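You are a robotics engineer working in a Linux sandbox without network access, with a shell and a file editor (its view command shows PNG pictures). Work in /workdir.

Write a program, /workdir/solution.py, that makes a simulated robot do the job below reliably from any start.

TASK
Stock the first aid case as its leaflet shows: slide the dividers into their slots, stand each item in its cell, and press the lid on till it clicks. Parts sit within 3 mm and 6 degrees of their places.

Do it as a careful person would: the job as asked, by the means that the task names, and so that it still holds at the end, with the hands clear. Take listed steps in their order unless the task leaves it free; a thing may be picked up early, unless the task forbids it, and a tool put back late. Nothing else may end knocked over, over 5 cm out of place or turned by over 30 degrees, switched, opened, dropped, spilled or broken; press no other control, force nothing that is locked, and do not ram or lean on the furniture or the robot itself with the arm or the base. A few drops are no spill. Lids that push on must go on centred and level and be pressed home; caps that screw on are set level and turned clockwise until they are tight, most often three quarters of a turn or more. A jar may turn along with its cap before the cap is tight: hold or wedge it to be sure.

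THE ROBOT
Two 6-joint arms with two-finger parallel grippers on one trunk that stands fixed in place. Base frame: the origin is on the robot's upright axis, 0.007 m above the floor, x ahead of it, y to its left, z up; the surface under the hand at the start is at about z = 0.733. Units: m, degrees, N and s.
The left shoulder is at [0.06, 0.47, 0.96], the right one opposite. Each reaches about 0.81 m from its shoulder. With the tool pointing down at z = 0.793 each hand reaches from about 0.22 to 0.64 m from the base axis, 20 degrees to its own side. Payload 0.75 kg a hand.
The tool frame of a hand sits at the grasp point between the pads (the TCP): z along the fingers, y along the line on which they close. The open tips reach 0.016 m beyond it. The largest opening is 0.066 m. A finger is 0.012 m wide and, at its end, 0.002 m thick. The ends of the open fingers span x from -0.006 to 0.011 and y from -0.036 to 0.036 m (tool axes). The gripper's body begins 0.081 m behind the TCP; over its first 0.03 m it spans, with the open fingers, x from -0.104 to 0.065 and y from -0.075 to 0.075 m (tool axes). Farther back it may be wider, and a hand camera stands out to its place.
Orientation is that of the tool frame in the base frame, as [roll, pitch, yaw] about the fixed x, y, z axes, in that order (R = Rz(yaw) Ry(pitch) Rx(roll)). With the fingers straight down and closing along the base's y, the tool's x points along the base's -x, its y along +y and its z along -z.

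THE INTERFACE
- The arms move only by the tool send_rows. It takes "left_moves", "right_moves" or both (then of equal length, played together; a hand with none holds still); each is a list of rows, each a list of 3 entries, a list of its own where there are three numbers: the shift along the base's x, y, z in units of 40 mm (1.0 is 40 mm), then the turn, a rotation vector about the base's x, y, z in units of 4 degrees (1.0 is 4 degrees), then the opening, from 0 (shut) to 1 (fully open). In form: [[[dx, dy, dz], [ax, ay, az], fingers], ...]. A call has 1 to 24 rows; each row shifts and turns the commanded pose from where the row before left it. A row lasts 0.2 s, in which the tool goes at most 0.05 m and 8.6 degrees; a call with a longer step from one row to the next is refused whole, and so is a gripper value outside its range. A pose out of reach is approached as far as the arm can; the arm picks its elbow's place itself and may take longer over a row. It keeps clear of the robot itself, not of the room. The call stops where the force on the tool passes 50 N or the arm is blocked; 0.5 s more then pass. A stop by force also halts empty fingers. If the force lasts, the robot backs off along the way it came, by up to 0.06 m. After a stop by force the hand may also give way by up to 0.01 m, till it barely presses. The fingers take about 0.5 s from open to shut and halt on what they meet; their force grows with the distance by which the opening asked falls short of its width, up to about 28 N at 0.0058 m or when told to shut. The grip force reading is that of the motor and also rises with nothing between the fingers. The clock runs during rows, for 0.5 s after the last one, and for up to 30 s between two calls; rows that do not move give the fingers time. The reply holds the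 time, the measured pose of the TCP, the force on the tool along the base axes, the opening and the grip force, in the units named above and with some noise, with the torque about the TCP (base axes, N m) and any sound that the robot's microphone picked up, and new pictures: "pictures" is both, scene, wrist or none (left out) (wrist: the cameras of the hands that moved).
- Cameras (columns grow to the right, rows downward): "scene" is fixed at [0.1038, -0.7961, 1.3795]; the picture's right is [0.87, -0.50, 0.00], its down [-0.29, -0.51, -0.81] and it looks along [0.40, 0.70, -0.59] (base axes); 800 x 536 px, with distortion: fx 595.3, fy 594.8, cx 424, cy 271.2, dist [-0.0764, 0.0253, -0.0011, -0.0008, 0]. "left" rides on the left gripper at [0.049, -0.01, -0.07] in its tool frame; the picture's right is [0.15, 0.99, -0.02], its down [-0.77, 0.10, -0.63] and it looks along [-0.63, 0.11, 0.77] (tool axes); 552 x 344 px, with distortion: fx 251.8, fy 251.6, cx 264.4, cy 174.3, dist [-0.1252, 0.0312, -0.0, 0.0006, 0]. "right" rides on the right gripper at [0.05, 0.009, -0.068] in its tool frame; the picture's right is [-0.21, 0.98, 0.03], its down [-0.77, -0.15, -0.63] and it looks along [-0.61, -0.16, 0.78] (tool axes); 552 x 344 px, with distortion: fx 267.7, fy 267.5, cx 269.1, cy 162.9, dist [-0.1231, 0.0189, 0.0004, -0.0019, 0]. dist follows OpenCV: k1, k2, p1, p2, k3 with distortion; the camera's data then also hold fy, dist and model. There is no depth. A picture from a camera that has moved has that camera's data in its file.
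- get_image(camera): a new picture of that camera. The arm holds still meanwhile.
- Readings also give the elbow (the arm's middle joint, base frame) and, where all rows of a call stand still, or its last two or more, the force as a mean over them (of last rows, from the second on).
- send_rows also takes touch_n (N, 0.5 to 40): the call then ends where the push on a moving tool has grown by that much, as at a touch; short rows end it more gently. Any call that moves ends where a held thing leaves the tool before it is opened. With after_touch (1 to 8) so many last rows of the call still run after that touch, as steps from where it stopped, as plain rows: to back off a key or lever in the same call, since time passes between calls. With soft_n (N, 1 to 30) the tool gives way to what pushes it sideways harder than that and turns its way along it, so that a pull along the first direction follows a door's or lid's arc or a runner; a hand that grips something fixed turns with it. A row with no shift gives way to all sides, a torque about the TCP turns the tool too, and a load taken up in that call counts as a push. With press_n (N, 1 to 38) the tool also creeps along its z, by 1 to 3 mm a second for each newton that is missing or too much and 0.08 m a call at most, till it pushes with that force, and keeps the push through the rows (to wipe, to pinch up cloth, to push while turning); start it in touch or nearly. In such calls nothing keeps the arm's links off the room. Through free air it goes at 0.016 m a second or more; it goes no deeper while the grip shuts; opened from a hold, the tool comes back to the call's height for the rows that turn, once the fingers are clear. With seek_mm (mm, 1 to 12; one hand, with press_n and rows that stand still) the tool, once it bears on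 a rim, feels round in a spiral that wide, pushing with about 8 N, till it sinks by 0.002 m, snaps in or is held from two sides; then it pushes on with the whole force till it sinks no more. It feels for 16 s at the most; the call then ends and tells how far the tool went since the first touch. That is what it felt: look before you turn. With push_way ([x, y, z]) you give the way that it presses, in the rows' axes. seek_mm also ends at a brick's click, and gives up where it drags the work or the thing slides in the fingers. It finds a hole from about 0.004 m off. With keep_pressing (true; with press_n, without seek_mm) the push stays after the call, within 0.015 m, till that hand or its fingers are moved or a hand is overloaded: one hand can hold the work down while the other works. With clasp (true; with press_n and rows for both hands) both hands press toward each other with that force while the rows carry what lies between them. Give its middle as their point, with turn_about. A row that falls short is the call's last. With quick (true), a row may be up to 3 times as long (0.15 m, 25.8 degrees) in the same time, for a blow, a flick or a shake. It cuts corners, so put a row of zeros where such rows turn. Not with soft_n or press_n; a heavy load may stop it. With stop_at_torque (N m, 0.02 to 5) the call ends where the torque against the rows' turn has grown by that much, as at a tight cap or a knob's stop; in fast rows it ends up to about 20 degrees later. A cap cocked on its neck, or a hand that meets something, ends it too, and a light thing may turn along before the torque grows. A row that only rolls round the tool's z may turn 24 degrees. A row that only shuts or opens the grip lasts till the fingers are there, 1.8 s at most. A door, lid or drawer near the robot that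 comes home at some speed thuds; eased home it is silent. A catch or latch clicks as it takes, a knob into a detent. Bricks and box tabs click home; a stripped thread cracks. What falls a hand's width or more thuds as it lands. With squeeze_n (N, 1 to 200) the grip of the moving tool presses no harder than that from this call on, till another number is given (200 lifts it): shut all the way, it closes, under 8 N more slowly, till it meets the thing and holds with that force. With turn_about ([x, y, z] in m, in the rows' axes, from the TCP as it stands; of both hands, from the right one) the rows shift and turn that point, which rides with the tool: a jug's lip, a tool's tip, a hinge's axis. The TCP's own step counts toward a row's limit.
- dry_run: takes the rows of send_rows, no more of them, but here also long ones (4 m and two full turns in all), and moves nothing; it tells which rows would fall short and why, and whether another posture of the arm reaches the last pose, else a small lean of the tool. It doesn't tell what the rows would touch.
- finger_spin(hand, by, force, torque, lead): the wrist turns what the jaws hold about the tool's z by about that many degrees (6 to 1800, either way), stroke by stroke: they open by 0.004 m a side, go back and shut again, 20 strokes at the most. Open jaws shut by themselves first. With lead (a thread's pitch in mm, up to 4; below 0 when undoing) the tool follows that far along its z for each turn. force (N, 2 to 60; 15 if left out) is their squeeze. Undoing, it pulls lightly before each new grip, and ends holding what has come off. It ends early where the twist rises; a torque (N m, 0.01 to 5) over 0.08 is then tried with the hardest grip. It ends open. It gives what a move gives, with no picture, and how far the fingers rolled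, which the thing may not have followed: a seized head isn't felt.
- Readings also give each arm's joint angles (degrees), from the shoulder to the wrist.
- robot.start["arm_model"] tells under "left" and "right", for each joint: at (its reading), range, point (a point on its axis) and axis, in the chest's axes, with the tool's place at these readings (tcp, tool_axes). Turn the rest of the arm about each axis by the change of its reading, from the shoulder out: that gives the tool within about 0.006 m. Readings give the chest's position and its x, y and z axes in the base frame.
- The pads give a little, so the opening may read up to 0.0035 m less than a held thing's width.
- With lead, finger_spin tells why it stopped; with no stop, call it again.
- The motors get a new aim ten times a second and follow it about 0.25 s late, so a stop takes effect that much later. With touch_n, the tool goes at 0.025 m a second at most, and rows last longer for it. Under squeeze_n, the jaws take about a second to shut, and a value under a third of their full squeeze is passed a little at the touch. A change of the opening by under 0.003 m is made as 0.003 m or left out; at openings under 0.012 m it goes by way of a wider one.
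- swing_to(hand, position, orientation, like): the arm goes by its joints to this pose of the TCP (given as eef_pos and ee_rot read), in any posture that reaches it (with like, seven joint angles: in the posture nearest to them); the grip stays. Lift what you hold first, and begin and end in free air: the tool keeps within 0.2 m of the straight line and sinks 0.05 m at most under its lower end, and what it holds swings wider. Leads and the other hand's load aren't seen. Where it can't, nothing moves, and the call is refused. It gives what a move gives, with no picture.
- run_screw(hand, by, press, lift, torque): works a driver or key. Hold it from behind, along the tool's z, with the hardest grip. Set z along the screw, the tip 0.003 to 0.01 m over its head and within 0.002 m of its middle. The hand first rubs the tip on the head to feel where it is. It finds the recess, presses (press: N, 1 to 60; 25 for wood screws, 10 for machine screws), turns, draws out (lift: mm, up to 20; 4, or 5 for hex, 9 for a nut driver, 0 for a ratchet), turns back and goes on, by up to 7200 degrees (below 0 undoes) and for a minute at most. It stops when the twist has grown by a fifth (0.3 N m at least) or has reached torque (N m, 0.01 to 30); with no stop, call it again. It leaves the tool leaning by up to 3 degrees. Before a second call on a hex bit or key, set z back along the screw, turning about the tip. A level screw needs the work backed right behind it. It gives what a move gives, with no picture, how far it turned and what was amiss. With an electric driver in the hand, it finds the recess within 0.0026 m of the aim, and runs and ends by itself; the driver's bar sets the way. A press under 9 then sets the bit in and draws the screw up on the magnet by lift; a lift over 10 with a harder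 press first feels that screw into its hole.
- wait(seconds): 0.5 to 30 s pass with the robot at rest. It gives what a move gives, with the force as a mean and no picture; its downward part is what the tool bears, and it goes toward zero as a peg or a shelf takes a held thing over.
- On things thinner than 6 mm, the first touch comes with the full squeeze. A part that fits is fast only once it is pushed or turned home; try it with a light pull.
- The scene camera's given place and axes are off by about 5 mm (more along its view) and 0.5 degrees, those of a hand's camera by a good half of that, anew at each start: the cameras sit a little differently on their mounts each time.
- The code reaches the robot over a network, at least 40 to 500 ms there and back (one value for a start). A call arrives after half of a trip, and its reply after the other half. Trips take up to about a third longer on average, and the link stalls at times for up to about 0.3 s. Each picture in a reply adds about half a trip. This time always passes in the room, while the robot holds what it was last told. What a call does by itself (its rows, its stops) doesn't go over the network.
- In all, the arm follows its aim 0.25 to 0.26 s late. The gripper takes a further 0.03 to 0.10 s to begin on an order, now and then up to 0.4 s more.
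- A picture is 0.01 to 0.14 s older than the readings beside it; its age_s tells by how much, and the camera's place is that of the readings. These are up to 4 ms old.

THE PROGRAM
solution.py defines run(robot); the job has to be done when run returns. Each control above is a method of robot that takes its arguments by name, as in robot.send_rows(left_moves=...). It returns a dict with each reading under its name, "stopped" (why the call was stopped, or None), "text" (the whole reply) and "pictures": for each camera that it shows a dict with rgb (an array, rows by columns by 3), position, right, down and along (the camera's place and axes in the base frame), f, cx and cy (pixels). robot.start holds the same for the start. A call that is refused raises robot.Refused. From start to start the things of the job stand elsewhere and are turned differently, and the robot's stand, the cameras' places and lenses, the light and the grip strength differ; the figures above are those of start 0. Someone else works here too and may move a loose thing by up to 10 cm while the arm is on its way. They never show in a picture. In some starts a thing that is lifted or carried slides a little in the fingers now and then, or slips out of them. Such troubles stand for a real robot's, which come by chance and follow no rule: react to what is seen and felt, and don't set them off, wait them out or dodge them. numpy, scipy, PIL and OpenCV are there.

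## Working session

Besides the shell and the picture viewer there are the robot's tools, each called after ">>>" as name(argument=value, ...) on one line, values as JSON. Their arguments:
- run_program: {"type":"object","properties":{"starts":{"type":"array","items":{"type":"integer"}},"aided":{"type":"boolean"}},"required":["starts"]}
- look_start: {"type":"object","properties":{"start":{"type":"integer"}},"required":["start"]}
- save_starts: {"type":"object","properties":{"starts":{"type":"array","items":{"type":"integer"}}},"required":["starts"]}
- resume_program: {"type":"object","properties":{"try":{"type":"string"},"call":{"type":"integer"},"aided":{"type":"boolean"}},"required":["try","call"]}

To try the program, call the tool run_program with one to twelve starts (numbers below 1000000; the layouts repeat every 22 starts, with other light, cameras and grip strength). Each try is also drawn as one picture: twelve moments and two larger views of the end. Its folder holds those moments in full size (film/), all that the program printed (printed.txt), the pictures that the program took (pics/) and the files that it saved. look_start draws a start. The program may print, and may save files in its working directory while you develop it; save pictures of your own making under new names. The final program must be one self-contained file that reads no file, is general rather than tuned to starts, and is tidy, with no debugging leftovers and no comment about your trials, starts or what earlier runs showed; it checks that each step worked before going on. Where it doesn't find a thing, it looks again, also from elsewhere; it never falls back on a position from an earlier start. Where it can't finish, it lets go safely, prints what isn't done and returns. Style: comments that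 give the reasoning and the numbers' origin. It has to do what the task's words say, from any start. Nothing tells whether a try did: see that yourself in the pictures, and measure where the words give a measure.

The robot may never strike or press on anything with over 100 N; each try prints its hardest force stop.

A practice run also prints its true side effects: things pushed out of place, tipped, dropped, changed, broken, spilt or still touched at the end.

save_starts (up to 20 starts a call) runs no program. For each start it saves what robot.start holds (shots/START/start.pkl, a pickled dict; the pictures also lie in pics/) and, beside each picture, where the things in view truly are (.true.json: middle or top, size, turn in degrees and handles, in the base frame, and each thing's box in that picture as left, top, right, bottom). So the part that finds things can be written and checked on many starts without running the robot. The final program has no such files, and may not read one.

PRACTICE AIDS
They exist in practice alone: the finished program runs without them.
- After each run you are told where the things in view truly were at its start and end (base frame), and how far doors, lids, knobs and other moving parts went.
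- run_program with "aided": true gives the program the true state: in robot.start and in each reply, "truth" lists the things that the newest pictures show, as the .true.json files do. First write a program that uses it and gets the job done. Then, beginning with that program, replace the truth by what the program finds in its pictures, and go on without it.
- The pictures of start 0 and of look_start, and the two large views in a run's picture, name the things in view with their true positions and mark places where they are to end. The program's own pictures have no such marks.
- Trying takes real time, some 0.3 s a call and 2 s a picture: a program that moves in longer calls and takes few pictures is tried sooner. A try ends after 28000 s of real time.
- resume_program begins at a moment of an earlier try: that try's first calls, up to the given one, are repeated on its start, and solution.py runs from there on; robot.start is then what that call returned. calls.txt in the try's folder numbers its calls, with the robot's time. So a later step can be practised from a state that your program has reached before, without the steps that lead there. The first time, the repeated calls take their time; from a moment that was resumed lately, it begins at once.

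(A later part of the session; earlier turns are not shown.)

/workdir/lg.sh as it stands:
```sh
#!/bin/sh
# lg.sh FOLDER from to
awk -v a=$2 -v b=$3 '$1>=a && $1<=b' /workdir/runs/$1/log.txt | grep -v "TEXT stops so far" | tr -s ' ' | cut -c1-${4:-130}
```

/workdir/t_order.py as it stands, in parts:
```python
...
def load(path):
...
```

```bash
cd /workdir && cat src/30_arm.py
```

```text
# ----------------------------------------------------------------------------
# The arms
# ----------------------------------------------------------------------------

# The ranges in the robot's arm model, a little less for the lead against friction; neither the elbow
# nor the wrist gets straight. Plans keep a reserve for corrections; the elbow's is 15 mm of reach.
JOINT_LIMITS = np.array([[-122, 122], [-60, 80.5], [10, 165], [-154, 154], [7, 123], [-169, 169]]) * DEG
RESERVE = np.array([2, 2.5, 17, 4, 4, 5]) * DEG
SOFTNESS = np.array([0.15, 0.2, 0.17, 0.3, 0.3, 0]) * DEG     # by how much a joint gives at least for each N m
EASY_LEVER = 0.51       # up to this the shoulder's motor bears the lid with ease


class Chain:
    """An arm's six joints, with all angles zero when it points straight up."""

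    def __init__(self, start, side):
        model = start['arm_model'][side]
        shoulder, elbow, wrist = np.array(model['point'])[[1, 3, 5]]
        self.lengths = np.linalg.norm(np.diff([shoulder, elbow, wrist, model['tcp']], axis=0), axis=1)
        self.shoulder = shoulder + start['chest position']

    def forward(self, angles):
        """The tool's pose at these joint angles, and its Jacobian."""
        upper, fore, hand = self.lengths
        tool, points, axes = pose(self.shoulder), [], []
        for angle, axis, length in zip(angles, (2, 1, 1, 2, 1, 2), (0, upper, fore, 0, hand, 0)):
            points.append(tool[:3, 3])
            axes.append(tool[:3, axis])
            tool = tool @ pose(turn=np.eye(3)[axis] * angle) @ pose((0, 0, length))
        return tool, np.c_[np.cross(axes, tool[:3, 3] - points), axes].T

    def wrist(self, tools):
        """The wrist's centre, from the shoulder."""
        return tools[..., :3, 3] - self.lengths[2] * tools[..., :3, 2] - self.shoulder

    def lever(self, tools):
        """How far out from the shoulder the hand's weight hangs."""
        return np.linalg.norm(tools[..., :2, :] @ [0, 0, -0.15, 1] - self.shoulder[:2], axis=-1)

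    def angles(self, tools):
        """The joint angles, elbow up, for one pose of the tool or many."""
        upper, fore, _ = self.lengths
        x, y, z = np.moveaxis(self.wrist(tools), -1, 0)
        bend = np.arccos(np.clip((x * x + y * y + z * z - upper ** 2 - fore ** 2) / (2 * upper * fore), -1, 1))
        swing = np.arctan2(y, x)
        lift = np.arctan2(np.hypot(x, y), z) - np.arctan2(fore * np.sin(bend), upper + fore * np.cos(bend))
        forearm = Rotation.from_euler('ZY', np.stack([swing, lift + bend], -1).reshape(-1, 2))
        rest = forearm.inv().as_matrix().reshape(tools[..., :3, :3].shape) @ tools[..., :3, :3]
        return np.stack([swing, lift, bend, np.arctan2(rest[..., 1, 2], rest[..., 0, 2]),
                         np.arccos(np.clip(rest[..., 2, 2], -1, 1)),
                         np.arctan2(rest[..., 2, 1], -rest[..., 2, 0])], -1)

    def slack(self, tools):
        """The angle that the most strained joint has to spare beyond its reserve."""
        angles = self.angles(tools)
        return (np.minimum(angles - JOINT_LIMITS[:, 0], JOINT_LIMITS[:, 1] - angles) - RESERVE).min(-1)

    def reaches(self, tool):
        angles = self.angles(tool)
        return np.all(angles == np.clip(angles, *JOINT_LIMITS.T))

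    def within_reach(self, tool):
        """The pose drawn level toward the shoulder as far as the arm's length asks."""
        wrist = self.wrist(tool)
        reach = np.sqrt((self.lengths[:2].sum() * np.cos(JOINT_LIMITS[2, 0] / 2)) ** 2 - wrist[2] ** 2)
        return pose(wrist * [1, 1, 0] * min(0, reach / np.hypot(*wrist[:2]) - 1)) @ tool

    def line(self, origin, goal, pace):
        """Poses that take the tool along a straight line, eased at both ends.

        It turns as the joints would take it, so that none of them runs into its stop, and it never sinks fast.
        """
        first, last = self.angles(origin), self.angles(goal)
        way = goal[:3, 3] - origin[:3, 3]
        steps = int(np.ceil(max(1, np.linalg.norm(way) / pace, -way[2] / 0.016, np.abs(last - first).max() / (8 * DEG),
                                np.linalg.norm(step_to(origin, goal)[3:]) / (200 * DEG * pace))))
        return [self.within_reach(pose(origin[:3, 3] + share * way,
                                       self.forward(first + share * (last - first))[0][:3, :3]))
                for share in np.cumsum([0.5] + [1] * (steps - 1) + [0.5]) / steps]


class Drive:
    """Sends an arm along poses, leading each joint by what friction and weight hold it back.

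    That lag is learned from every free move, as the sum of: the offset between the robot's
    commanded pose and the one kept here (6), a dead band in each joint (6), a dead band that
    grows with the joint's load (6), a sag that does so (6), and what a held weight (1) adds to these.
    """

    def __init__(self, robot, side):
        self.robot, self.side, self.chain = robot, side, Chain(robot.start, side)
        self.heard = ''
        self.read(robot.start)
        self.command, self.opening, self.way = self.reading, OPEN, np.zeros(6)
        self.lag = Estimate(
            np.r_[0, 0, -4 * MM, DEG * np.array([0, .7, 0, .12, .35, .22, .12, .1, .15,
                                                 0, .6, .4, 0, 0, 0, 0, 1.8, 1.6, 0, 0, 0]), 0],
            np.r_[[3 * MM] * 3, DEG * np.repeat([.5, .08, .3, .4], [3, 6, 6, 6]), 0])

    def read(self, reply):
        turn = Rotation.from_euler('xyz', reply[f'{self.side}_ee_rot'], degrees=True)
        self.reply, self.gap = reply, reply[f'{self.side}_finger_gap']
        self.reading = pose(reply[f'{self.side}_eef_pos'], turn.as_matrix())
        self.angles = self.chain.angles(self.reading)
        self.force = np.array(reply[f'{self.side}_force'])
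        self.heard += str(reply.get('heard') or '')

    def lead(self, angles):
        """The command that brings the arm to these angles, and how it changes with the lag's numbers."""
        tool, jacobian = self.chain.forward(angles)
        lever = jacobian.T @ np.r_[UP, np.cross(-0.15 * tool[:3, 2], UP)]    # of the hand's weight
        laden = (lever + 0.27 * self.way * np.abs(lever)) * 0.45 * DEG       # for each newton
        joints = np.c_[np.diag(self.way), np.diag(self.way * np.abs(lever)), np.diag(lever), laden]
        shift, turn, lags = np.split(self.lag.mean, [3, 6])
        return (pose(shift) @ self.chain.forward(angles + joints @ lags)[0] @ pose(turn=turn),
                np.c_[linalg.block_diag(np.eye(3), tool[:3, :3]), jacobian @ joints])

    def play(self, path, free=True, stride=0.048, **options):
        """Runs through these joint angles, by `stride` a row at most. False if it doesn't get through.

        A move that isn't `free` may meet something, so nothing is learned from it.
        """
        before = angles = self.angles
        steps = []
        for wanted in np.clip(np.reshape(path, (-1, 6)), *JOINT_LIMITS.T):
            self.way = np.clip(self.way + (wanted - angles) / (0.03 * DEG), -1, 1)
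            angles = wanted
            command = self.lead(wanted)[0]
            step, self.command = step_to(self.command, command), command
            parts = 1 + int(max(np.linalg.norm(step[:3]) / stride, np.linalg.norm(step[3:]) / (8.3 * DEG)))
            steps += [step / parts] * parts
        # A last row at rest lets the arm arrive before the picture is taken.
        rows = [[(step[:3] / 0.04).tolist(), (step[3:] / (4 * DEG)).tolist(), self.opening / OPEN]
                for step in steps + [np.zeros(6)]]
        pictures = options.pop('pictures', 'none')
        while rows:
            batch, rows = rows[:24], rows[24:]
            try:
                self.read(self.robot.send_rows(**{f'{self.side}_moves': batch}, **options,
                                               pictures='none' if rows else pictures))
            except self.robot.Refused as refusal:
                raise Stuck(f'the robot refused a move ({refusal})') from None
            if self.reply['stopped'] or 'out of reach' in self.reply['text']:
                note('SHORT', self.angles / DEG, self.reply['text'].partition('out of reach')[2][35:110])  #DEV
                self.rebase()
                return False
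        if free:
            self.learn(moved=((self.angles - before) * self.way > 0.06 * DEG)
                       | (np.abs(self.angles - before) > 3 * DEG))
        return True

    def learn(self, moved):
        """Each call ends some 0.6 mm and 0.2 degrees off; a joint that stuck tells little."""
        command, terms = self.lead(self.angles)
        sticking = self.chain.forward(self.angles)[1] * np.where(moved, 0.1, [.15, .8, .4, .2, .2, .2]) * DEG
        noise = np.diag(spread(0.6 * MM, 0.2 * DEG) ** 2) + sticking @ sticking.T
        miss = step_to(command, self.command)
        self.lag.loosen(slice(0, 6), spread(0.1 * MM, 0.02 * DEG))
        if self.lag.surprise(terms, miss, noise) > 9: note('LAG %.0f' % self.lag.surprise(terms, miss, noise), mmdeg(miss), self.angles / DEG)  #DEV
        if self.lag.surprise(terms, miss, noise) > 12:      # not friction: the commanded pose has jumped
            self.lag.loosen(slice(0, 6), spread(3 * MM, 0.7 * DEG))
        else:
            self.lag.update(terms, miss, noise)

    def bear(self, weight):
        """Expects a load of very roughly so many newtons from now on."""
        self.lag.covariance[-1] = self.lag.covariance[:, -1] = 0
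        self.lag.mean[-1], self.lag.covariance[-1, -1] = weight, weight ** 2

    def rebase(self):
        """After a stop the robot's commanded pose is the measured one."""
        self.command = self.reading
        self.lag.loosen(slice(0, 6), spread(5 * MM, 1 * DEG))


class Arm(Drive):
    """An arm in true poses: its joints' zeros and its camera's mount are found from the pictures."""

    def __init__(self, robot, side):
        super().__init__(robot, side)
        self.sign = 1 if side == 'left' else -1
        self.zeros, self.white, self.mount = np.zeros(6), np.ones(3), None
        self.held = None                        # the part in the fingers, in the tool's frame
        self.tried = []                         # poses in which it has tried to hold the present part
        self.ajar, self.clamp = OPEN, 0.0       # the fingers' gap before the last grip, and after it
        if robot.start['t'] > .5: return  #DEV
        self.view()

    def true_pose(self, angles):
        return self.chain.forward(angles + self.zeros)[0]

    @property
    def tool(self):
        return self.true_pose(self.angles)

    @property
    def home(self):
        """High and aside; what the hand holds stays upright."""
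        return hand_pose((0.30, self.sign * 0.48, 1.05), 0, lean_of(self.tool) if self.held else -22 * DEG)

    def move(self, *goals, pace=0.035, **options):
        """Goes through the poses in straight lines, by `pace` a row. False if the robot stopped it."""
        legs = [self.chain.line(*ends, pace) for ends in zip((self.tool, *goals), goals)]
        moved = self.play(self.chain.angles(np.concatenate(legs)) - self.zeros, **options)
        if self.held and not moved:
            self.grip(self.held.squeeze)
        if self.held and self.gap < 0.5 * self.clamp:
            name, self.held = self.held.name, None
            self.bear(0)
            raise Mishap(f'the {name} has slipped from the fingers')
        return moved

    def cross(self, *goals, **options):
        """A move through free air, where only a stalled shoulder should stop the arm."""
        if not self.move(*goals, **options):
            self.draw_in()
            raise Mishap(f'the {self.side} arm was stopped on its way')

    def miss(self, goal):
        """How far the fingers' ends are from where the pose has them: across, and upward."""
        x, y, z = carry(self.tool, TIP) - carry(goal, TIP)
        return np.array([np.hypot(x, y), z])

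    def feel(self, goal, pace=0.008, **options):
        """A move that may meet something; the soft arm then stays behind, and the answer is False."""
        moved = self.move(goal, pace=pace, free=False, **options)
        note('      feel', mmdeg(step_to(goal, self.tool)))  #DEV
        return moved and np.all(self.miss(goal) < 6 * MM)

    def settle(self, goal, across, upward=3 * MM, free=True):
        """Where the arm has stopped too far off it takes new run-ups, since friction holds the joints."""
        for _ in range(4):
            if np.all(np.abs(self.miss(goal)) < (across, upward)) or not self.chain.reaches(goal):
                break
            self.move(raised(goal, 8 * MM), goal, pace=0.008, free=free)
            note('      settle', mmdeg(step_to(goal, self.tool)))  #DEV

    def centre(self, goal, within):
        """Brings the fingers to rest on both sides of the pose, so that they won't push what they close on.

        The command jitters by half a mm from call to call, but friction holds a relaxed arm still.
        """
        for leeway in np.linspace(1, 2, 7):
            self.relax()
            note('      centre', mmdeg(step_to(goal, self.tool)), '%.1f' % (carry(inverse(goal) @ self.tool, TIP)[1] / MM))  #DEV
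            if abs(carry(inverse(goal) @ self.tool, TIP)[1]) < leeway * within:
                break
            self.move(raised(goal, 8 * MM), goal, pace=0.008)

    def draw_in(self):
        """Far out, a heavy load can stall the shoulder. So the arm folds slowly, if need be wrist first."""
        for _ in range(5):
            before = self.angles
            if self.chain.lever(self.tool) < EASY_LEVER:
                return
            self.play(before + np.array([0, -7, 7, 0, 0, 0]) * DEG, free=False, stride=5 * MM)
            note('   draw in', self.angles / DEG, self.force, '%.3f' % self.chain.lever(self.tool))  #DEV
            if self.angles[1] > before[1] - 3 * DEG:
                self.play(self.angles + np.array([0, 0, -4, 0, 12, 0]) * DEG, free=False, stride=5 * MM)

    def press(self, forces, until):
        """Pushes straight down with each of these forces in turn, till the condition holds."""
        angles, borne = self.angles.copy(), np.zeros(3)
        for force in forces:
            angles += SOFTNESS * (self.chain.forward(self.angles)[1][:3].T @ (borne - force * UP))
            if until() or not self.play(angles, free=False, stride=4 * MM):
                break
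            borne = self.force * [0.6, 0.6, 1]      # sideways, much of the reading is friction
            note('   press', force, self.force, self.tool[:3, 3] / MM)  #DEV
        self.relax()

    def relax(self):
        """Takes off the push, so that the arm doesn't spring on when it lets go."""
        self.way = np.zeros(6)
        self.play(self.angles, free=False, stride=0.01)

    def grip(self, squeeze):
        """Under a light squeeze the fingers creep, so this waits till they stand."""
        self.ajar, self.opening, before = self.opening or self.ajar, 0.0, np.inf
        while before - self.gap > 1.5 * MM:
            before = self.gap
            self.play([], free=False, squeeze_n=squeeze)

    def release(self):
        """Opens as far as before the grip."""
        if self.held: note('   weight %.2f' % self.lag.mean[-1])  #DEV
        self.held, self.opening = None, self.opening or self.ajar
        self.bear(0)
        self.play([], free=False)

    @property
    def clicked(self):
        return 'snap' in self.heard or 'click' in self.heard

    def skin(self, *gaps, load=True):
        """Points on the hand, on its fingers at each of these gaps, and on its load."""
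        wedge, root = make_fingers(0).solids[2:]
        finger = np.r_[skin_of((wedge,), 3 * MM), skin_of((root,), 7 * MM)]
        points = [(finger + [0, gap / 2, 0]) * [1, side, 1] for gap in gaps for side in (-1, 1)]
        points += [skin_of(HAND, 12 * MM), carry(self.mount, skin_of(CAMERA, 6 * MM))]
        if self.held and load:
            points.append(carry(self.held.frame, skin_of(self.held.solids, 10 * MM)))
        return np.concatenate(points)

    def view(self):
        """The picture that came with the last reply."""
        picture = self.reply['pictures'][self.side]
        if self.mount is None:
            axes = Rotation.from_matrix(np.transpose([picture[axis] for axis in ('right', 'down', 'along')]))
            self.mount = inverse(self.reading) @ pose(picture['position'], axes.as_matrix())
        self.last_view = View(self, picture)
        return self.last_view

    def find_mount(self, views):
        """Corrects the camera's given place, some mm off, by where it sees the open fingers."""
        for view in views:
            view.refresh(tool=np.eye(4))
        guesses = [views[0].fingers.at(pose((x * MM, 0, z * MM))) for x in (-2, 2) for z in (-3, 3)]
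        freedom = np.diag(spread(5 * MM, 0.2 * DEG))
        fit = max((Fit(guess, views, (), freedom, (24, 24, 12, 6, 3, 2)) for guess in guesses),
                  key=lambda fit: fit.support)
        if fit.support > 0.7:
            self.mount = inverse(fit.thing.frame) @ self.mount
        for view in views:
            view.refresh()
        return fit.support > 0.7
```

```bash
cd /workdir && cat src/50_bench.py; cat tail_dev.py
```

```text
# ----------------------------------------------------------------------------
# What is known of the table, and the looking that it takes
# ----------------------------------------------------------------------------

# Ways to look at a place: slant from the vertical, bearing from the shoulder's, and roll (degrees).
SIGHTS = np.array(list(itertools.product(range(5, 66, 10), range(-75, 76, 15), range(-60, 61, 15))))
ALL_ROUND = [(20, 0, 0), (45, -40, 40), (30, -30, -50), (45, 40, -40), (30, 30, 50)]
FROM_ABOVE = [(5, 0, 0), (25, -45, 15), (25, 45, -15)]
NUDGED = np.diag([4 * MM, 4 * MM, 2 * MM, 0.5 * DEG, 0.5 * DEG, 3 * DEG])
SHIFTED = np.diag([4 * MM, 4 * MM, 3 * MM, 0, 0, 5 * DEG])
TUMBLED = np.diag([5 * MM, 5 * MM, 6 * MM, 10 * DEG, 10 * DEG, 6 * DEG])


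class Bench:
    def __init__(self, robot):
        self.left, self.right = self.arms = [Arm(robot, side) for side in ('left', 'right')]
        self.tracker = CaseTracker(self.arms)
        self.unseen = [UNSEEN.at(self.case.frame)]
        self.trays, self.leaflet = [], []
        self.seats = []         # all parts as they are to sit in the case, in the order of the work
        self.seated = self.tracker.seated
        self.loose = []         # parts that have been found and aren't in their seats
        self.gripped = set()    # the kinds of part that the fingers have closed on
        self.borders = None     # of the part of the table that is known to be there
        self.at_work = list(self.arms)

    @property
    def case(self):
        return self.tracker.case

    @property
    def empty_seats(self):
        return [seat for seat in self.seats if seat not in self.seated]

    @property
    def missing(self):
        return (collections.Counter(seat.kind for seat in self.empty_seats)
                - collections.Counter(thing.kind for thing in self.loose))

    @property
    def free_arms(self):
        return [arm for arm in self.arms if not arm.held]

    def is_outside(self, thing):
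        return self.case.distance([thing.place])[0] > 0.01

    def hiders(self, without=None):
        things = self.case, *self.tracker.contents(self.case.frame), *self.loose, *self.leaflet
        return [thing for thing in things if thing is not without]

    def terrain(self, without=None):
        return Terrain(self.tracker.table, [DECK, *self.hiders(without), *self.trays, *self.unseen])

    def park(self, arm):
        up = arm.chain.within_reach(raised(arm.tool, max(0, self.tracker.table + 0.2 - arm.tool[2, 3])))
        arm.cross(up, arm.home)
        self.at_work.remove(arm)

    def has_room(self, arm, tool):
        return arm.chain.reaches(tool) and self.terrain().clearance(tool, arm.skin(arm.gap, load=False))[0] > 0

    def travel(self, arm, goal, **options):
        """Goes up, across at the least height that clears everything, and down. One arm works at a time."""
        for other in set(self.at_work) - {arm}:
            self.park(other)
        self.at_work = [arm]
        terrain, skin = self.terrain(), arm.skin(max(arm.gap, arm.opening))
        slip = 0.015 if arm.held else 0         # with the margin, as far as a load can slide down in the fingers
        for height in max(arm.tool[2, 3], goal[2, 3]) + np.arange(0, 0.2, 0.015):
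            ends = [arm.chain.within_reach(raised(end, height - end[2, 3])) for end in (arm.tool, goal)]
            if terrain.clearance(raised(arm.chain.line(*ends, 0.012), -slip), skin).min() > 0.02:
                break
        corners = [corner for corner, end in zip(ends, (arm.tool, goal)) if corner[2, 3] > end[2, 3] + MM]
        arm.cross(*corners, goal, **options)

    def look(self, arm, place, distance, sight):
        """A view of the place, taken as nearly in the given way as the arm can."""
        axis = unit(TIP / 2 - arm.mount[:3, 3])         # the line of sight between the fingers
        plumb = pose(turn=unit(np.cross(UP, DOWN @ axis)) * np.arccos(axis[2]))[:3, :3] @ DOWN
        bearing = np.arctan2(*(place - arm.chain.shoulder)[1::-1])
        slant, turn, roll = SIGHTS.T * DEG
        tools = np.tile(np.eye(4), (5, len(SIGHTS), 1, 1))
        tools[..., :3, :3] = Rotation.from_euler('ZYZ', np.c_[bearing + turn, -slant, roll]).as_matrix() @ plumb
        stretches = np.array([[1], [1.15], [1.3], [1.55], [1.9]])
        aims = arm.mount[:3, 3] + axis * stretches * distance
        tools[..., :3, 3] = place - np.einsum('knij,kj->kni', tools[..., :3, :3], aims)
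        costs = np.sum(((SIGHTS - sight) / [20, 45, 45]) ** 2, 1) + ((stretches - 1) / 0.3) ** 2
        fair = arm.chain.slack(tools) > 2 * DEG
        tools = tools[fair][np.argsort(costs[fair])]
        terrain, skin = self.terrain(), arm.skin(OPEN)
        for tool in tools:
            if terrain.clearance(tool, skin)[0] > 0.02:
                arm.opening = OPEN
                self.travel(arm, tool, pictures='wrist')
                return arm.view()
        return None

    def looks(self, arm, place, distance, sights):
        return (view for sight in sights if (view := self.look(arm, place, distance, sight)))

    def sight_case(self, view, wide=False):
        """The case's pose as this view has it, or None. A `wide` search needs all of it in view."""
        held = view.arm.held
        others = self.loose + ([held.sign.at(view.tool @ held.frame)] if held else [])
        fit = self.tracker.match(view, self.case.frame, others, 0.005 if wide else 0.06)
        if wide:
            if fit.support < 0.66:
                fit = max([fit, *self.tracker.search(view, 0.33, others)], key=lambda fit: fit.quality)
            found = fit.support > 0.58 and fit.count > 100
        else:
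            self.tracker.doubt(2 * MM, 1 * DEG)
            found = fit.support > 0.5 and np.linalg.norm(fit.thing.place - self.case.place) < 16 * MM
        show('case', fit)  #DEV
        if found and fit.count > 50 and self.tracker.absorb(view, fit):
            return Fit(self.case, [view], fit.others, NUDGED, (4, 3, 2)).thing.frame
        note('CASE NOT SEEN')  #DEV
        return None

    def find_case(self):
        for arm in sorted(self.free_arms, key=lambda arm: arm not in self.at_work):
            for view in self.looks(arm, self.case.middle, 0.3, FROM_ABOVE):
                before = self.case.place
                if self.sight_case(view, wide=True) is not None and np.linalg.norm(self.case.place - before) < 0.015:
                    return
        raise Mishap('the case is not to be seen')

    def calibrate(self, arm):
        """Finds the camera's mount and white, and the joints' zeros, in views of the case all round."""
        views, whites = [], []
        mounted = False
        for sight in ALL_ROUND[:1] + ALL_ROUND * 2:
            view = self.look(arm, self.case.middle, 0.26 if views else 0.36, sight)
            mounted = mounted or view and arm.find_mount([view])
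            if view and mounted and self.sight_case(view, wide=True) is not None:
                views.append(view)
                rgb = covered(view, self.case)['white'] * arm.white
                rgb = rgb[rgb.max(1) < 248]
                rgb = rgb[rgb.sum(1) >= np.median(rgb.sum(1))]
                whites.append(np.median(rgb / rgb.mean(1, keepdims=True), 0))
                arm.white = np.median(whites, 0)
                self.unseen = [UNSEEN.at(self.case.frame)]
                if len(views) > len(ALL_ROUND):
                    for view in views:
                        view.refresh()
                    return views
        raise Mishap(f'the case is not to be seen from the {arm.side} hand')

    def spot(self, thing, views):
        """The best fit of a big thing that stands on the table, within 20 cm and 40 degrees of its pose."""
        yaws = yaw_of(thing.frame) + np.arange(-40, 41, 2) * DEG
        guesses = Scan(views, thing.place, 0.33).candidates(thing.at(pose(self.tracker.table * UP)), yaws, 24)
        return max((Fit(guess, views, self.hiders(), ON_TABLE, (12, 8, 4, 3)) for guess in (thing, *guesses)
                    if np.linalg.norm(guess.place - thing.place) < 0.2), key=lambda fit: fit.evidence)

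    def measure_tray(self, tray, views):
        """The trays come in various sizes, so each side is shifted to where the views confirm it best."""
        frame = raised(tray.frame, self.tracker.table - tray.place[2])
        sides = np.transpose(span(tray.size[:2] / MM))
        for side in np.eye(4).reshape(4, 2, 2):
            sides = max((sides + by * side for by in range(-24, 25, 3)), key=lambda sides: Fit(
                make_tray(*sides).at(frame), views, self.loose, 0.02 * ON_TABLE, (3,)).support)
        return make_tray(*sides).at(frame)

    def read_leaflet(self, views):
        """The parts at their seats, once two views of the drawing agree on them."""
        guess, readings = LEAFLET.at(self.case.frame @ pose((0, 0.2, 0))), []
        for sight in ((55, 0, 0), (55, -30, 0), (45, 30, 0)):
            views += self.looks(self.right, guess.place + 0.05 * UP, 0.3, [sight])
            fit = self.spot(guess, views)
            if fit.support > 0.7:
                break
        self.leaflet = [fit.thing]
        for arm in self.right, self.left:
            sights = (55, 0, 0), (45, arm.sign * 30, 0), (35, 0, 15), (55, -arm.sign * 30, 0)
            for view in self.looks(arm, (fit.thing.frame @ PANEL)[:3, 3], 0.2, sights):
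                close = Fit(fit.thing, [view], (), np.diag(spread(3 * MM, 0.5 * DEG)), (6, 3, 2))
                show('panel', close)  #DEV
                if close.support > 0.6 and (seats := read_drawing(view, close.thing)):
                    readings.append([seat.name for seat in seats])
                    if readings[-1] in readings[:-1]:
                        return seats
        raise Mishap('the leaflet cannot be read')

    def recognise(self, parts, views, place, fallen=False, least=0.0):
        """Adds such missing parts as the views show round the place, in this quality, to the loose ones."""
        scan, fits, parts = Scan(views, place, 0.26), [], list(filter(self.missing.get, parts))
        for part in dict.fromkeys(parts + [part.squeezed for part in parts if part in self.gripped]):
            # What has fallen may lie on any face, also in the case or on top of it.
            rests = [raised(rest, height * MM) for rest in part.rests for height in (0, 18, RIM)]
            for rest in rests if fallen else rests[:1]:
                yaws = np.arange(0, 360 if tilt_of(rest) else 180 if len(part.turns) == 2 else 1, 5) * DEG
                resting = part.at(raised(rest, self.tracker.table + TRAY_FLOOR))
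                for guess in scan.candidates(resting, yaws, 4 + sum(seat.kind is part.kind for seat in self.seats)):
                    fits.append(best_fit(guess, views, self.hiders(), TUMBLED if fallen else SHIFTED))
        for fit in sorted(fits, key=lambda fit: -fit.quality):
            thing, inner, others = fit.thing, fit.thing.inner_points, self.hiders()
            # No two things are in one place, and a thin divider mustn't be found again just beside itself.
            overlaps = (other.distance(inner) < (5 if other.name == thing.name else 1) * MM for other in others)
            if self.missing[thing.kind] and all(overlap.mean() < 0.2 for overlap in overlaps):
                if fallen and self.is_outside(thing) and tilt_of(thing.frame) < 7 * DEG:        # it can't float
                    standing = upright(*thing.place[:2], self.tracker.table + TRAY_FLOOR, yaw_of(thing.frame))
                    thing = best_fit(thing.at(standing), views, others, SHIFTED).thing
                fit = Fit(thing, views, others, SHIFTED, (3, 2))
                sign = Fit(thing.sign.at(fit.thing.frame), views, others, SHIFTED, (2,))    # the lid's body is faint
                show(fit.thing.name, fit, save=False)  #DEV
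                if sign.confirmed and sign.count > 40 and fit.support + sign.support > 1 and sign.quality > least:
                    self.loose.append(fit.thing)
        show_all(views, self.loose)  #DEV

    def survey(self):
        """Finds the case, the leaflet behind it, and the trays with the parts to its right and left."""
        self.trays, self.leaflet, self.loose = [], [], []
        for arm in list(self.at_work):
            self.park(arm)
        self.calibrate(self.left)
        self.seats = self.read_leaflet(self.calibrate(self.right)) + [LID.at(LID_SEAT)]
        for arm, parts in ((self.right, [DIVIDER, LID]), (self.left, ITEMS)):
            tray = TRAYS[arm.side].at(self.case.frame @ pose((-arm.sign * 0.31, -0.05, 0)))
            views = list(self.looks(arm, tray.place, 0.38, FROM_ABOVE[:1]))
            tray = self.spot(tray, views).thing
            views += self.looks(arm, carry(tray.frame, [0, -tray.size[1] / 5, 0]), 0.3, FROM_ABOVE)
            self.recognise(parts, views, tray.place)
            middle = np.mean([thing.place for thing in self.loose if thing.kind in parts] or [tray.place], 0)
            tray = self.spot(tray.at(pose(middle - tray.place) @ tray.frame), views).thing
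            if np.linalg.norm(tray.place - middle) > 0.12:
                raise Mishap(f'no tray shows under the parts on the {arm.side}')
            self.trays.append(self.measure_tray(tray, views))
        note('missing', [part.name for part in self.missing.elements()])  #DEV
        # The trays stand on the table, so all that lies between them is table too.
        corners = np.concatenate([carry(thing.frame, thing.corners) for thing in (*self.trays, self.case)])
        self.borders = ConvexHull(corners[:, :2]).equations

    def search(self, near):
        """Looks for the missing parts: first near the place, then on the trays, then farther out."""
        places = [near, *(tray.place for tray in self.trays), self.case.place]
        places += [place + (x, y, 0) for place in places[:3] for x, y in ((0, 0.15), (0, -0.15))]
        for place in places:
            if not self.missing:
                return
            note('SEARCH', [part.name for part in self.missing.elements()], place / MM)  #DEV
            place = np.r_[place[:2], self.tracker.table]
            arm = min(self.free_arms, key=lambda arm: np.linalg.norm(place - arm.chain.shoulder))
            if not (views := list(self.looks(arm, place, 0.3, FROM_ABOVE))):
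                continue
            # Whatever moved one part may have moved its neighbours and their tray.
            for thing in [thing for thing in self.loose if np.linalg.norm(thing.place - place) < 0.2]:
                fit = best_fit(thing, views, self.hiders(thing), NUDGED)
                if fit.count > 40:
                    self.loose.remove(thing)
                    self.loose += [fit.thing] * bool(fit.confirmed)
            for k, tray in enumerate(self.trays):
                if np.linalg.norm(tray.place - place) < 0.2 and (fit := self.spot(tray, views)).support > 0.55:
                    self.trays[k] = fit.thing
            # A box on its side fits fairly as one that stands; but among many poses some fit fairly by chance.
            for fallen, least in (False, 0.62), (True, 0.42), (False, 0):
                self.recognise(self.missing, views, place, fallen, least)


# ---- development only ----
import os, pickle, time, traceback
np.set_printoptions(precision=1, suppress=True, linewidth=220)
class Dev:
    calls = 0; shots = 0; log = None; truth = {}; t = 0; pics = 0; fits = []
def note(*a):
    Dev.log = Dev.log or open('log.txt', 'w')
    print('%3d' % Dev.calls, *a, file=Dev.log, flush=True)
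def brief(F):
    return '(%.1f %.1f %.1f y%.1f t%.1f)' % (*F[:3, 3] / MM, yaw_of(F) / DEG, tilt_of(F) / DEG)
def mmdeg(step):
    return step / spread(MM, DEG)
def overlay(view, things, others=()):
    im = cv2.resize(view.raw[..., ::-1].copy(), None, fx=1.5, fy=1.5, interpolation=cv2.INTER_CUBIC)
    for t in things:
        o = Outline(view, t, [x for x in [*things, *others] if x is not t])
        for u in (o.pixels if o.count else []): cv2.circle(im, tuple(np.round((u + .5) * 1.5 - .5).astype(int).tolist()), 1, (0, 255, 0) if t.colour in ('orange', 'red', 'pink') else (0, 0, 255), -1)
    return im
def show(tag, fit, save=True):
    note('   fit', tag, brief(fit.thing.frame), 's%.2f c%.2f n%d' % (fit.support, fit.colouring, fit.count))
    for v in fit.views:
        if not hasattr(v, 'png'): v.png = cv2.imencode('.png', v.raw)[1]
    Dev.fits.append(dict(call=Dev.calls, tag=tag, name=fit.thing.name, frame=fit.thing.frame, guess=fit.guess, support=fit.support, others=[(t.name, t.frame) for t in fit.others], truth=Dev.truth,
        views=[dict(png=v.png, side=v.arm.side, white=v.arm.white, mount=v.arm.mount, tool=v.tool, gap=v.gap, focal=v.focal, centre=v.centre, distortion=v.distortion) for v in fit.views]))
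    if save:
        for v in fit.views[-2:]:
            Dev.shots += 1; cv2.imwrite('d%03d_%03d_%s.jpg' % (Dev.calls, Dev.shots, tag.split()[0]), overlay(v, [fit.thing], fit.others))
def show_all(views, things):
    for v in views:
        Dev.shots += 1; cv2.imwrite('d%03d_%03d_all.jpg' % (Dev.calls, Dev.shots), overlay(v, things))
class Saver(pickle.Pickler):
    def persistent_id(self, o):
        if isinstance(o, Tap): return 'robot'
        if isinstance(o, type) and globals().get(o.__name__) is o: return o.__name__
        return SHARED.get(id(o))
SHARED = {id(getattr(p, k) if k else p): (i, k) for i, p in enumerate([CASE, DIVIDER, LID, *ITEMS, ITEMS[6].squeezed]) for k in ('', 'solids', 'grips', 'widths', 'drawbacks')}
SAME = lambda part: part
def checkpoint(job):
    Dev.job = job
    note('CHECKPOINT', len(job.empty_seats), 'cpu %.0f' % time.process_time())
    Saver(open('state%d.pkl' % Dev.calls, 'wb')).dump(job)
    if len(job.empty_seats) <= STOP_AT: raise Stuck('stop')
FORCE = int(open('/workdir/force.txt').read())
STOP_AT = int(open('/workdir/stop_at.txt').read())
def restore(job, robot):
    if robot.start['t'] < .5: return job
    import glob
    for folder, call in (l.split() for l in open('/workdir/resume.txt')):
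        class Loader(pickle.Unpickler):
            def persistent_load(self, k):
                if k == 'robot': return robot
                if isinstance(k, str): return globals()[k]
                p = [CASE, DIVIDER, LID, *ITEMS, ITEMS[6].squeezed][k[0]]
                return getattr(p, k[1]) if k[1] else p
        old = Loader(open(f'/workdir/runs/{folder}/state{call}.pkl', 'rb')).load()
        if all(np.linalg.norm(a.reading[:3, 3] - b.reading[:3, 3]) < .004 for a, b in zip(old.arms, job.arms)):
            Dev.calls = int(call); note('restored', folder, call); return old
    raise RuntimeError('no state')
def truth_report():
    T = Dev.truth; c = [t for t in T if t['name'] == 'first aid case']
    if not c: return
    F = upright(*c[0]['centre'][:2], c[0]['foot_top_z'][0], c[0]['yaw'] * DEG); s = ''
    for t in T:
        p = carry(inverse(F), t['centre']) / MM
        if t is not c[0] and abs(p[0]) < 135 and abs(p[1]) < 75: s += ' %s%s/%s' % (t['name'][:3], p.round().astype(int), t.get('tilt'))
    note('   truth', brief(F), s)
def compare(thing, seen):
    T = Dev.truth; c = [t for t in T if t['name'] == 'first aid case']
    mine = carry(inverse(seen), thing.middle) / MM; rel = inverse(seen) @ thing.frame
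    if not c: return
    F = upright(*c[0]['centre'][:2], c[0]['foot_top_z'][0], c[0]['yaw'] * DEG)
    if abs(wrap(yaw_of(F) - yaw_of(seen))) > 2: F = F @ upright(0, 0, 0, np.pi)
    t = min((t for t in T if t is not c[0]), key=lambda t: np.linalg.norm(carry(inverse(F), t['centre']) / MM - mine), default=None)
    if t: note('   truth', t['name'], carry(inverse(F), t['centre']) / MM, 'tilt', t.get('tilt'), 'yaw %.0f' % wrap(t.get('yaw', 0) - yaw_of(F) / DEG, 180), 'mine', mine, 'tilt %.1f yaw %.1f' % (tilt_of(rel) / DEG, wrap(yaw_of(rel) / DEG, 180)))
class Tap:
    def __init__(self, robot):
        self.robot, self.start, self.Refused, self.replies = robot, robot.start, robot.Refused, []
    def __getattr__(self, name):
        def call(**k):
            r = getattr(self.robot, name)(**k); Dev.calls += 1
            c = dict(r); c['pictures'] = {n: {**p, 'rgb': cv2.imencode('.png', np.asarray(p['rgb']))[1]} for n, p in (r.get('pictures') or {}).items()}
            self.replies.append((name, k, c))
            if r.get('stopped'): note('STOPPED', r['stopped'])
            extra = [l for l in r.get('text', '').split('\n') if not l.startswith(('t:', 'left', 'right', 'chest', 'truth', 'stops so far', 'stopped in'))]
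            if extra: note('TEXT', ' / '.join(extra)[:300])
            if 'truth' in r and r['truth']: Dev.truth = r['truth']
            return r
        return call
def final_errors(tap):
    """true offsets from the seats at the end; the case's yaw is refined by the dividers"""
    seats = Dev.job.seats; T = tap.get_image(camera='scene').get('truth')
    if not T or not seats: return
    job = Dev.job
    if not job.empty_seats:
        for x, sight in ((0.16, (15, 0, 0)), (0.2, (25, 30, 0))):
            if len({t['name'] for t in T if 'divider' not in t['name']} & {i.name for i in ITEMS}) == 10: break
            job.look(job.right, carry(job.case.frame, [x, 0.05, 0.06]), 0.18, sight)
            T = T + [t for t in Dev.truth if t['name'] not in {u['name'] for u in T}]
        note('LISTED', [t['name'] for t in T[16:]])
    c = [t for t in T if t['name'] == 'first aid case'][0]
    def errors(F):
        out = []
        for t in T:
            same = [s for s in seats if s.name in t['name'] and t is not c]
            if same: out.append((t['name'], min(((carry(inverse(F), t['centre']) - s.middle) / MM for s in same), key=np.linalg.norm), t))
        return out
    F = min((upright(*c['centre'][:2], c['foot_top_z'][0], (c['yaw'] + d + h) * DEG) for d in np.linspace(-.5, .5, 11) for h in (0, 180)), key=lambda F: sum(min(e @ e, 9) * (1 if 'divider' in n else .1) for n, e, _ in errors(F)))
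    note('FINAL', ' '.join('%s%s' % (n[:3], (e[:2].round(1).tolist() if abs(e[2]) < 1.5 else e.round(1).tolist())) + ('y%.0f' % y if 'box' in n and abs(y := wrap(t.get('yaw', 0) - c['yaw'], 180)) > 2 else '') + ('t%s' % t['tilt'] if t.get('tilt') else '') for n, e, t in errors(F) if np.linalg.norm(e) > 1.8 or (t.get('tilt') or 0) > 3 or 'box' in n and abs(wrap(t.get('yaw', 0) - c['yaw'], 180)) > 2).replace(', ', ','))
plain_run = run
def run(robot):
    tap = Tap(robot)
    try:
        plain_run(tap)
        if type(robot).__name__ != 'Replay': final_errors(tap)
    except Exception:
        note(traceback.format_exc()); print(traceback.format_exc()[-600:])
    if type(robot).__name__ != 'Replay':
        pickle.dump((robot.start, tap.replies), open('replies.pkl', 'wb')); pickle.dump(Dev.fits, open('fits.pkl', 'wb'))
    print('calls', Dev.calls, 'cpu %.0f' % time.process_time())
```

```bash
cd /workdir && ./lg.sh 062_start333 60 118 170
```

```text
 62 gap 1.9 32.0
 65 fit held (360.8 -27.9 799.3 y-10.0 t9.2) s0.81 c0.74 n134
 65 in hand [ 0.3 0.6 1.3 1. -0.8 0.3]
 65 fit case (402.6 -74.8 735.8 y-10.2 t0.2) s0.74 c0.99 n394
 65 surprise 0.7
 66 fit held (359.5 -30.7 785.8 y-10.3 t7.9) s0.79 c0.65 n136
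 66 in hand [-0. -0. 0. 0. 0.2 -0.1]
 66 fit near (403.0 -74.6 735.4 y-10.3 t0.1) s0.74 c0.99 n418
 66 truth case divider [-50.3 31.8 72. ] tilt 7 yaw 0 mine [-50.5 32.3 72.2] tilt 8.0 yaw -0.1
 68 settle [-0.5 -1.2 -0.8 -0.3 0.3 -0.1]
 69 corner 9.0 [ 0.3 -0.9 -0.1 -0.3 0.2 -0.2]
 70 half 14.6 [0. 0.6 1.6 0.4 0. 0. ]
 71 down 29.1 [-0.3 0.2 1.9 0.1 0.1 0.1]
 71 weight 0.04
 74 fit case (402.7 -75.1 735.6 y-9.8 t0.1) s0.73 c1.00 n471
 74 surprise 0.8
 74 fit after (-50.8 35.3 5.8 y-0.1 t1.1) s0.84 c0.83 n38
 74 SEAT divider [-0.4 0.2 -0.2 0.2 1.1 -0.1] s0.84 c0.83
 74 truth case divider [-50.8 34.7 28. ] tilt 0 yaw 0 mine [-50.4 35.3 27.6] tilt 1.1 yaw -0.1
 75 fit case (402.4 -75.4 735.6 y-9.7 t0.3) s0.80 c0.98 n532
 75 surprise 0.9
 75 fit after (-50.4 35.0 6.1 y-0.2 t0.5) s0.89 c0.86 n135
 75 SEAT divider [-0.2 -0. 0.1 -0.1 0.5 -0.2] s0.89 c0.86
 75 truth case divider [-50.8 34.7 28. ] tilt 0 yaw 0 mine [-50.2 35.1 27.9] tilt 0.5 yaw -0.2
 75 CHECKPOINT 18 cpu 56
 75 take divider right (314.4 -187.2 739.1 y-114.0 t0.0) cost 0.4 tip [ 0. 0. 30.] axis [ 0. 8.7 -99.6]
 76 fit before (315.0 -188.4 737.5 y66.0 t0.8) s0.89 c0.90 n161
 76 shift [ 0.6 -1.2 -1.6 -0.8 0.1 0. ]
 78 fit before (314.6 -187.5 738.7 y65.8 t0.7) s0.80 c0.76 n235
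 78 shift [-0.4 0.8 1.2 0.1 -0. -0.2]
 79 feel [ 0.5 -1. 0.8 0.1 -0.1 -0.1]
 80 centre [ 0.5 -0.9 0.8 0.1 -0.1 -0.1] -0.6
 82 centre [-0.1 0.2 -0.7 -0.1 -0. -0.1] 0.1
 85 gap 3.0 3.8
 88 fit held (408.5 -80.0 799.0 y-9.6 t9.2) s0.86 c0.74 n145
 88 in hand [ 0.1 0.4 1.4 1.2 -0.6 0.4]
 88 fit case (402.5 -75.7 735.6 y-9.9 t0.2) s0.75 c1.00 n494
 88 surprise 1.0
 89 fit held (407.3 -38.1 784.1 y-9.6 t8.0) s0.81 c0.73 n144
 89 in hand [ 0.1 0. -0.1 0.1 -0. -0. ]
 89 fit near (402.3 -75.3 735.5 y-9.9 t0.1) s0.73 c0.98 n395
 89 truth case divider [-1.8 33.2 70. ] tilt 7 yaw 0 mine [-1.4 34.3 70.3] tilt 8.1 yaw 0.3
 91 corner 8.7 [ 0.2 -0.1 0.3 -0.2 -0.1 -0.2]
 92 half 13.2 [ 0.8 -0.8 2.8 0. 0.1 -0.2]
 93 down 25.9 [ 1.1 2.6 5.3 0.3 -0.1 0.1]
 93 weight 0.05
 96 fit case (403.0 -74.6 735.8 y-9.8 t0.2) s0.75 c0.98 n500
 96 surprise 0.7
 96 fit after (0.7 35.5 6.2 y-1.8 t0.6) s0.77 c0.93 n72
 96 SEAT divider [ 0.9 0.5 0.2 -0.3 0.5 -1.8] s0.77 c0.93
 96 truth case divider [ 0.4 32.6 48. ] tilt 12 yaw 0 mine [ 0.9 35.6 28. ] tilt 0.6 yaw -1.8
 97 fit case (402.5 -74.6 736.0 y-9.8 t0.3) s0.77 c0.97 n508
 97 surprise 1.2
 97 fit after (0.3 36.6 4.4 y-0.8 t1.4) s0.45 c0.44 n126
 97 SEAT divider [ 0.8 1.6 -1.6 -0.4 1.3 -0.8] s0.45 c0.44
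 97 truth case divider [ 0.4 32.6 48. ] tilt 12 yaw 0 mine [ 0.8 36.7 26.3] tilt 1.4 yaw -0.8
 98 fit case (402.4 -75.5 735.1 y-9.8 t0.1) s0.73 c0.96 n508
 98 surprise 1.2
 98 fit after (-0.5 36.4 4.1 y0.2 t2.2) s0.46 c0.46 n207
 98 SEAT divider [ 0.3 1.5 -1.9 -0.4 2.2 0.2] s0.46 c0.46
 98 truth case divider [ 0.4 32.6 48. ] tilt 12 yaw 0 mine [ 0.3 36.6 25.9] tilt 2.2 yaw 0.2
 98 CHECKPOINT 17 cpu 59
 98 take divider right (284.5 -317.9 740.4 y-108.0 t0.0) cost 0.6 tip [ 0. 0. 30.] axis [ 0. 8.7 -99.6]
 99 fit before (285.5 -318.3 738.5 y71.9 t0.7) s0.86 c0.90 n159
 99 shift [ 1. -0.4 -1.9 -0.7 -0. -0.1]
101 fit before (285.5 -317.6 738.8 y71.8 t0.6) s0.85 c0.76 n242
101 shift [ 0. 0.7 0.3 0.1 -0. -0.1]
102 feel [-0.1 -0.6 -0.7 -0.1 -0.2 -0.3]
103 centre [-0.6 -0.7 -0.8 -0.1 -0.2 -0.5] -0.8
105 centre [-1.2 0.5 0.6 0.1 -0. -0.2] 0.2
108 gap 1.9 32.5
111 fit held (457.8 -90.2 795.9 y-9.3 t8.0) s0.83 c0.69 n131
111 in hand [ 0.2 -0.2 0.1 0.2 -0.4 0.3]
111 fit case (402.5 -75.0 735.1 y-9.8 t0.0) s0.72 c0.96 n394
111 surprise 0.4
112 fit held (456.9 -45.8 785.8 y-9.6 t8.9) s0.81 c0.71 n137
112 in hand [ 0. 0.2 1.1 1. -0.3 0.1]
112 fit near (402.5 -74.3 735.3 y-9.9 t0.0) s0.66 c0.92 n294
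112 truth case divider [47.9 33.8 72. ] tilt 8 yaw 0 mine [48.7 34. 72.2] tilt 8.9 yaw 0.3
114 corner 9.0 [-0.4 -1.1 -0.1 -0.2 0.1 0.3]
115 half 15.3 [ 0.5 1.8 1. 0.4 -0.2 0.1]
116 down 29.5 [ 0.3 0.6 1.7 0.3 -0. 0. ]
116 weight 0.05
```

```bash
cd /workdir && cat tk.py; python3 - <<'E'
import pickle, numpy as np
st, reps = pickle.load(open('runs/062_start333/replies.pkl','rb'))
for i in range(88,99):
    n,k,r = reps[i-1]
    rows=k.get('right_moves')
    T=r.get('truth') or []
    d=[(t['centre'],t.get('tilt')) for t in T if 'divider' in t['name'] and abs(t['centre'][0]-0.408)<0.02 and abs(t['centre'][1]+0.04)<0.03]
    print(i, np.round(np.array(r['right_eef_pos'])*1000,1), r['right_force'], 'gap',r['right_finger_gap'], r['right_gripper_force'], len(rows), 'open %.1f'%(rows[-1][2]*66), d)
E
ls runs/062_start333/d09[0-8]*
```

```text
"""tk.py FOLDER name a b: a thing's true pose in the case (or base) per call, with gap, tool z and force"""
import sys,pickle,numpy as np
st,R=pickle.load(open(f'/workdir/runs/{sys.argv[1]}/replies.pkl','rb'))
for i in range(int(sys.argv[3]),int(sys.argv[4])+1):
    _,k,r=R[i-1]; s='left' if 'left_moves' in k else 'right'; T=r.get('truth') or []; c=[t for t in T if t['name']=='first aid case']; o=''
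    for t in T:
        if sys.argv[2] in t['name']:
            p=np.array(t['centre'])*1000; y=t.get('yaw',0)
            if c and t is not c[0] and np.linalg.norm(p/1000-c[0]['centre'])<.2:
                a=np.radians((c[0]['yaw']+135)%180-135); d=p-np.array(c[0]['centre'])*1000; p=np.array([d[0]*np.cos(a)+d[1]*np.sin(a),d[1]*np.cos(a)-d[0]*np.sin(a),d[2]+18]); y=(y-c[0]['yaw']+90)%180-90
            if sys.argv[2]!='divider' or np.linalg.norm(np.subtract(t['centre'],r[s+'_eef_pos']))<.03: o+=' %s t%s y%.0f'%(p.round().astype(int).tolist(),t.get('tilt'),y)
    print(i,s[0],'n%d'%len(k[s+'_moves']),'g%.0f/%.0f'%(r[s+'_finger_gap']*1000,k[s+'_moves'][-1][2]*66),(np.array(r[s+'_eef_pos'])*1000).round().astype(int).tolist(),'F',np.round(r[s+'_force']).astype(int).tolist(),o)
88 [410.9 -84.5 841.4] [0.0, 0.8, 4.1] gap 0.003 3.7 23 open 0.0 []
89 [410.4 -41.7 826.7] [-1.1, -2.0, 3.4] gap 0.003 3.7 12 open 0.0 [([0.41, -0.041, 0.804], 7)]
90 [412.2 -42.3 822.2] [2.1, 1.4, 3.2] gap 0.003 3.0 3 open 0.0 [([0.412, -0.041, 0.799], 7)]
91 [411.8 -42.6 809.3] [0.8, 0.4, 4.4] gap 0.003 3.6 5 open 0.0 [([0.411, -0.042, 0.787], 7)]
92 [412.5 -41.2 800.6] [-9.4, -12.9, 4.4] gap 0.003 3.9 14 open 0.0 [([0.412, -0.042, 0.782], 12)]
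93 [413.1 -36.1 788.1] [-5.0, -5.2, 6.9] gap 0.003 4.0 5 open 0.0 [([0.412, -0.042, 0.782], 12)]
94 [413.4 -35.6 786. ] [-1.1, -2.3, 2.8] gap 0.0137 0.0 1 open 13.9 [([0.412, -0.042, 0.782], 12)]
95 [413.7 -34.5 824.5] [2.6, 2.4, -7.0] gap 0.0137 0.1 7 open 13.9 [([0.412, -0.042, 0.782], 12)]
96 [409.1 -83.1 864.1] [-13.7, -11.4, 0.0] gap 0.0659 0.1 10 open 66.0 [([0.412, -0.042, 0.782], 12)]
97 [391.  -34.9 870.2] [3.6, 3.9, 2.5] gap 0.0659 0.1 12 open 66.0 [([0.412, -0.042, 0.782], 12)]
98 [372.3 -84.4 856.4] [0.9, 1.2, 3.4] gap 0.0659 0.0 15 open 66.0 [([0.412, -0.042, 0.782], 12)]
runs/062_start333/d096_054_case.jpg
runs/062_start333/d096_055_after.jpg
runs/062_start333/d097_056_case.jpg
runs/062_start333/d097_057_after.jpg
runs/062_start333/d097_058_after.jpg
runs/062_start333/d098_059_case.jpg
runs/062_start333/d098_060_after.jpg
runs/062_start333/d098_061_after.jpg
```

```bash
cd /workdir && grep -h " down " runs/0[4-6]*/log.txt | awk '{print $3}' | sort -n | awk '{a[int($1)]++} END{for(k in a) print k, a[k]}' | sort -n; grep " down " runs/0[3-6]*/log.txt | awk '$4<27 || $3<27' | grep -v "down 2[7-9]\|down 3" | cut -c1-120
```

```text
24 1
25 9
26 8
27 34
28 161
29 308
30 150
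31 7
runs/030_start12/log.txt: 59    down 26.0 [0.2 0.5 5.  0.1 0.1 0.2]
runs/033_start73/log.txt: 78    down 26.7 [ 1.5  2.1  4.5  0.4 -0.3  0.1]
runs/034_start89/log.txt: 86    down 24.6 [-0.1  0.1  6.4  0.2 -0.1 -0. ]
runs/045_start90/log.txt:149    down 25.5 [ 1.8  3.4  5.8  0.4 -0.3  0.1]
runs/047_start150/log.txt:116    down 25.0 [ 0.8  0.2  6.1  0.5 -0.4 -0.2]
runs/047_start161/log.txt:165    down 26.9 [ 0.3  1.6  4.2  0.2 -0.  -0. ]
runs/047_start166/log.txt:186    down 24.8 [ 1.2  0.9  6.5  0.8 -0.2  0.2]
runs/047_start166/log.txt:210    down 26.4 [ 2.2  2.3  4.9  0.8 -0.2  0.1]
runs/048_start171/log.txt: 68    down 25.5 [ 1.6  1.9  5.8  0.4 -0.4 -0.1]
runs/049_start181/log.txt: 82    down 25.9 [-0.2  0.9  5.3  0.4 -0.5  0.1]
runs/049_start188/log.txt:168    down 26.4 [ 0.7  2.   4.9  0.7 -0.1  0.4]
runs/051_start209/log.txt: 94    down 25.9 [ 1.5  2.   5.4  0.5 -0.5 -0.1]
runs/052_start185/log.txt:156    down 26.5 [ 2.2  3.4  4.8  0.4 -0.3  0. ]
runs/053_start190/log.txt: 89    down 25.0 [ 1.2  1.6  6.3  0.6 -0.3 -0.1]
runs/053_start194/log.txt:188    down 26.4 [ 1.6  1.2  4.8  0.4 -0.1  0. ]
runs/056_start300/log.txt:136    down 26.4 [ 1.5  0.7  4.8  0.5 -0.2  0. ]
runs/060_start307/log.txt:208    down 26.6 [ 0.8  1.8  4.7  0.8 -0.2  0.1]
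runs/060_start311/log.txt: 86    down 26.6 [ 1.5  2.2  4.6  0.4 -0.5  0.1]
runs/060_start311/log.txt:106    down 25.4 [ 1.   1.2  6.   0.6 -0.5  0.3]
runs/062_start331/log.txt:138    down 25.9 [ 1.6  1.5  5.3  0.4 -0.6 -0. ]
runs/062_start333/log.txt: 93    down 25.9 [ 1.1  2.6  5.3  0.3 -0.1  0.1]
```

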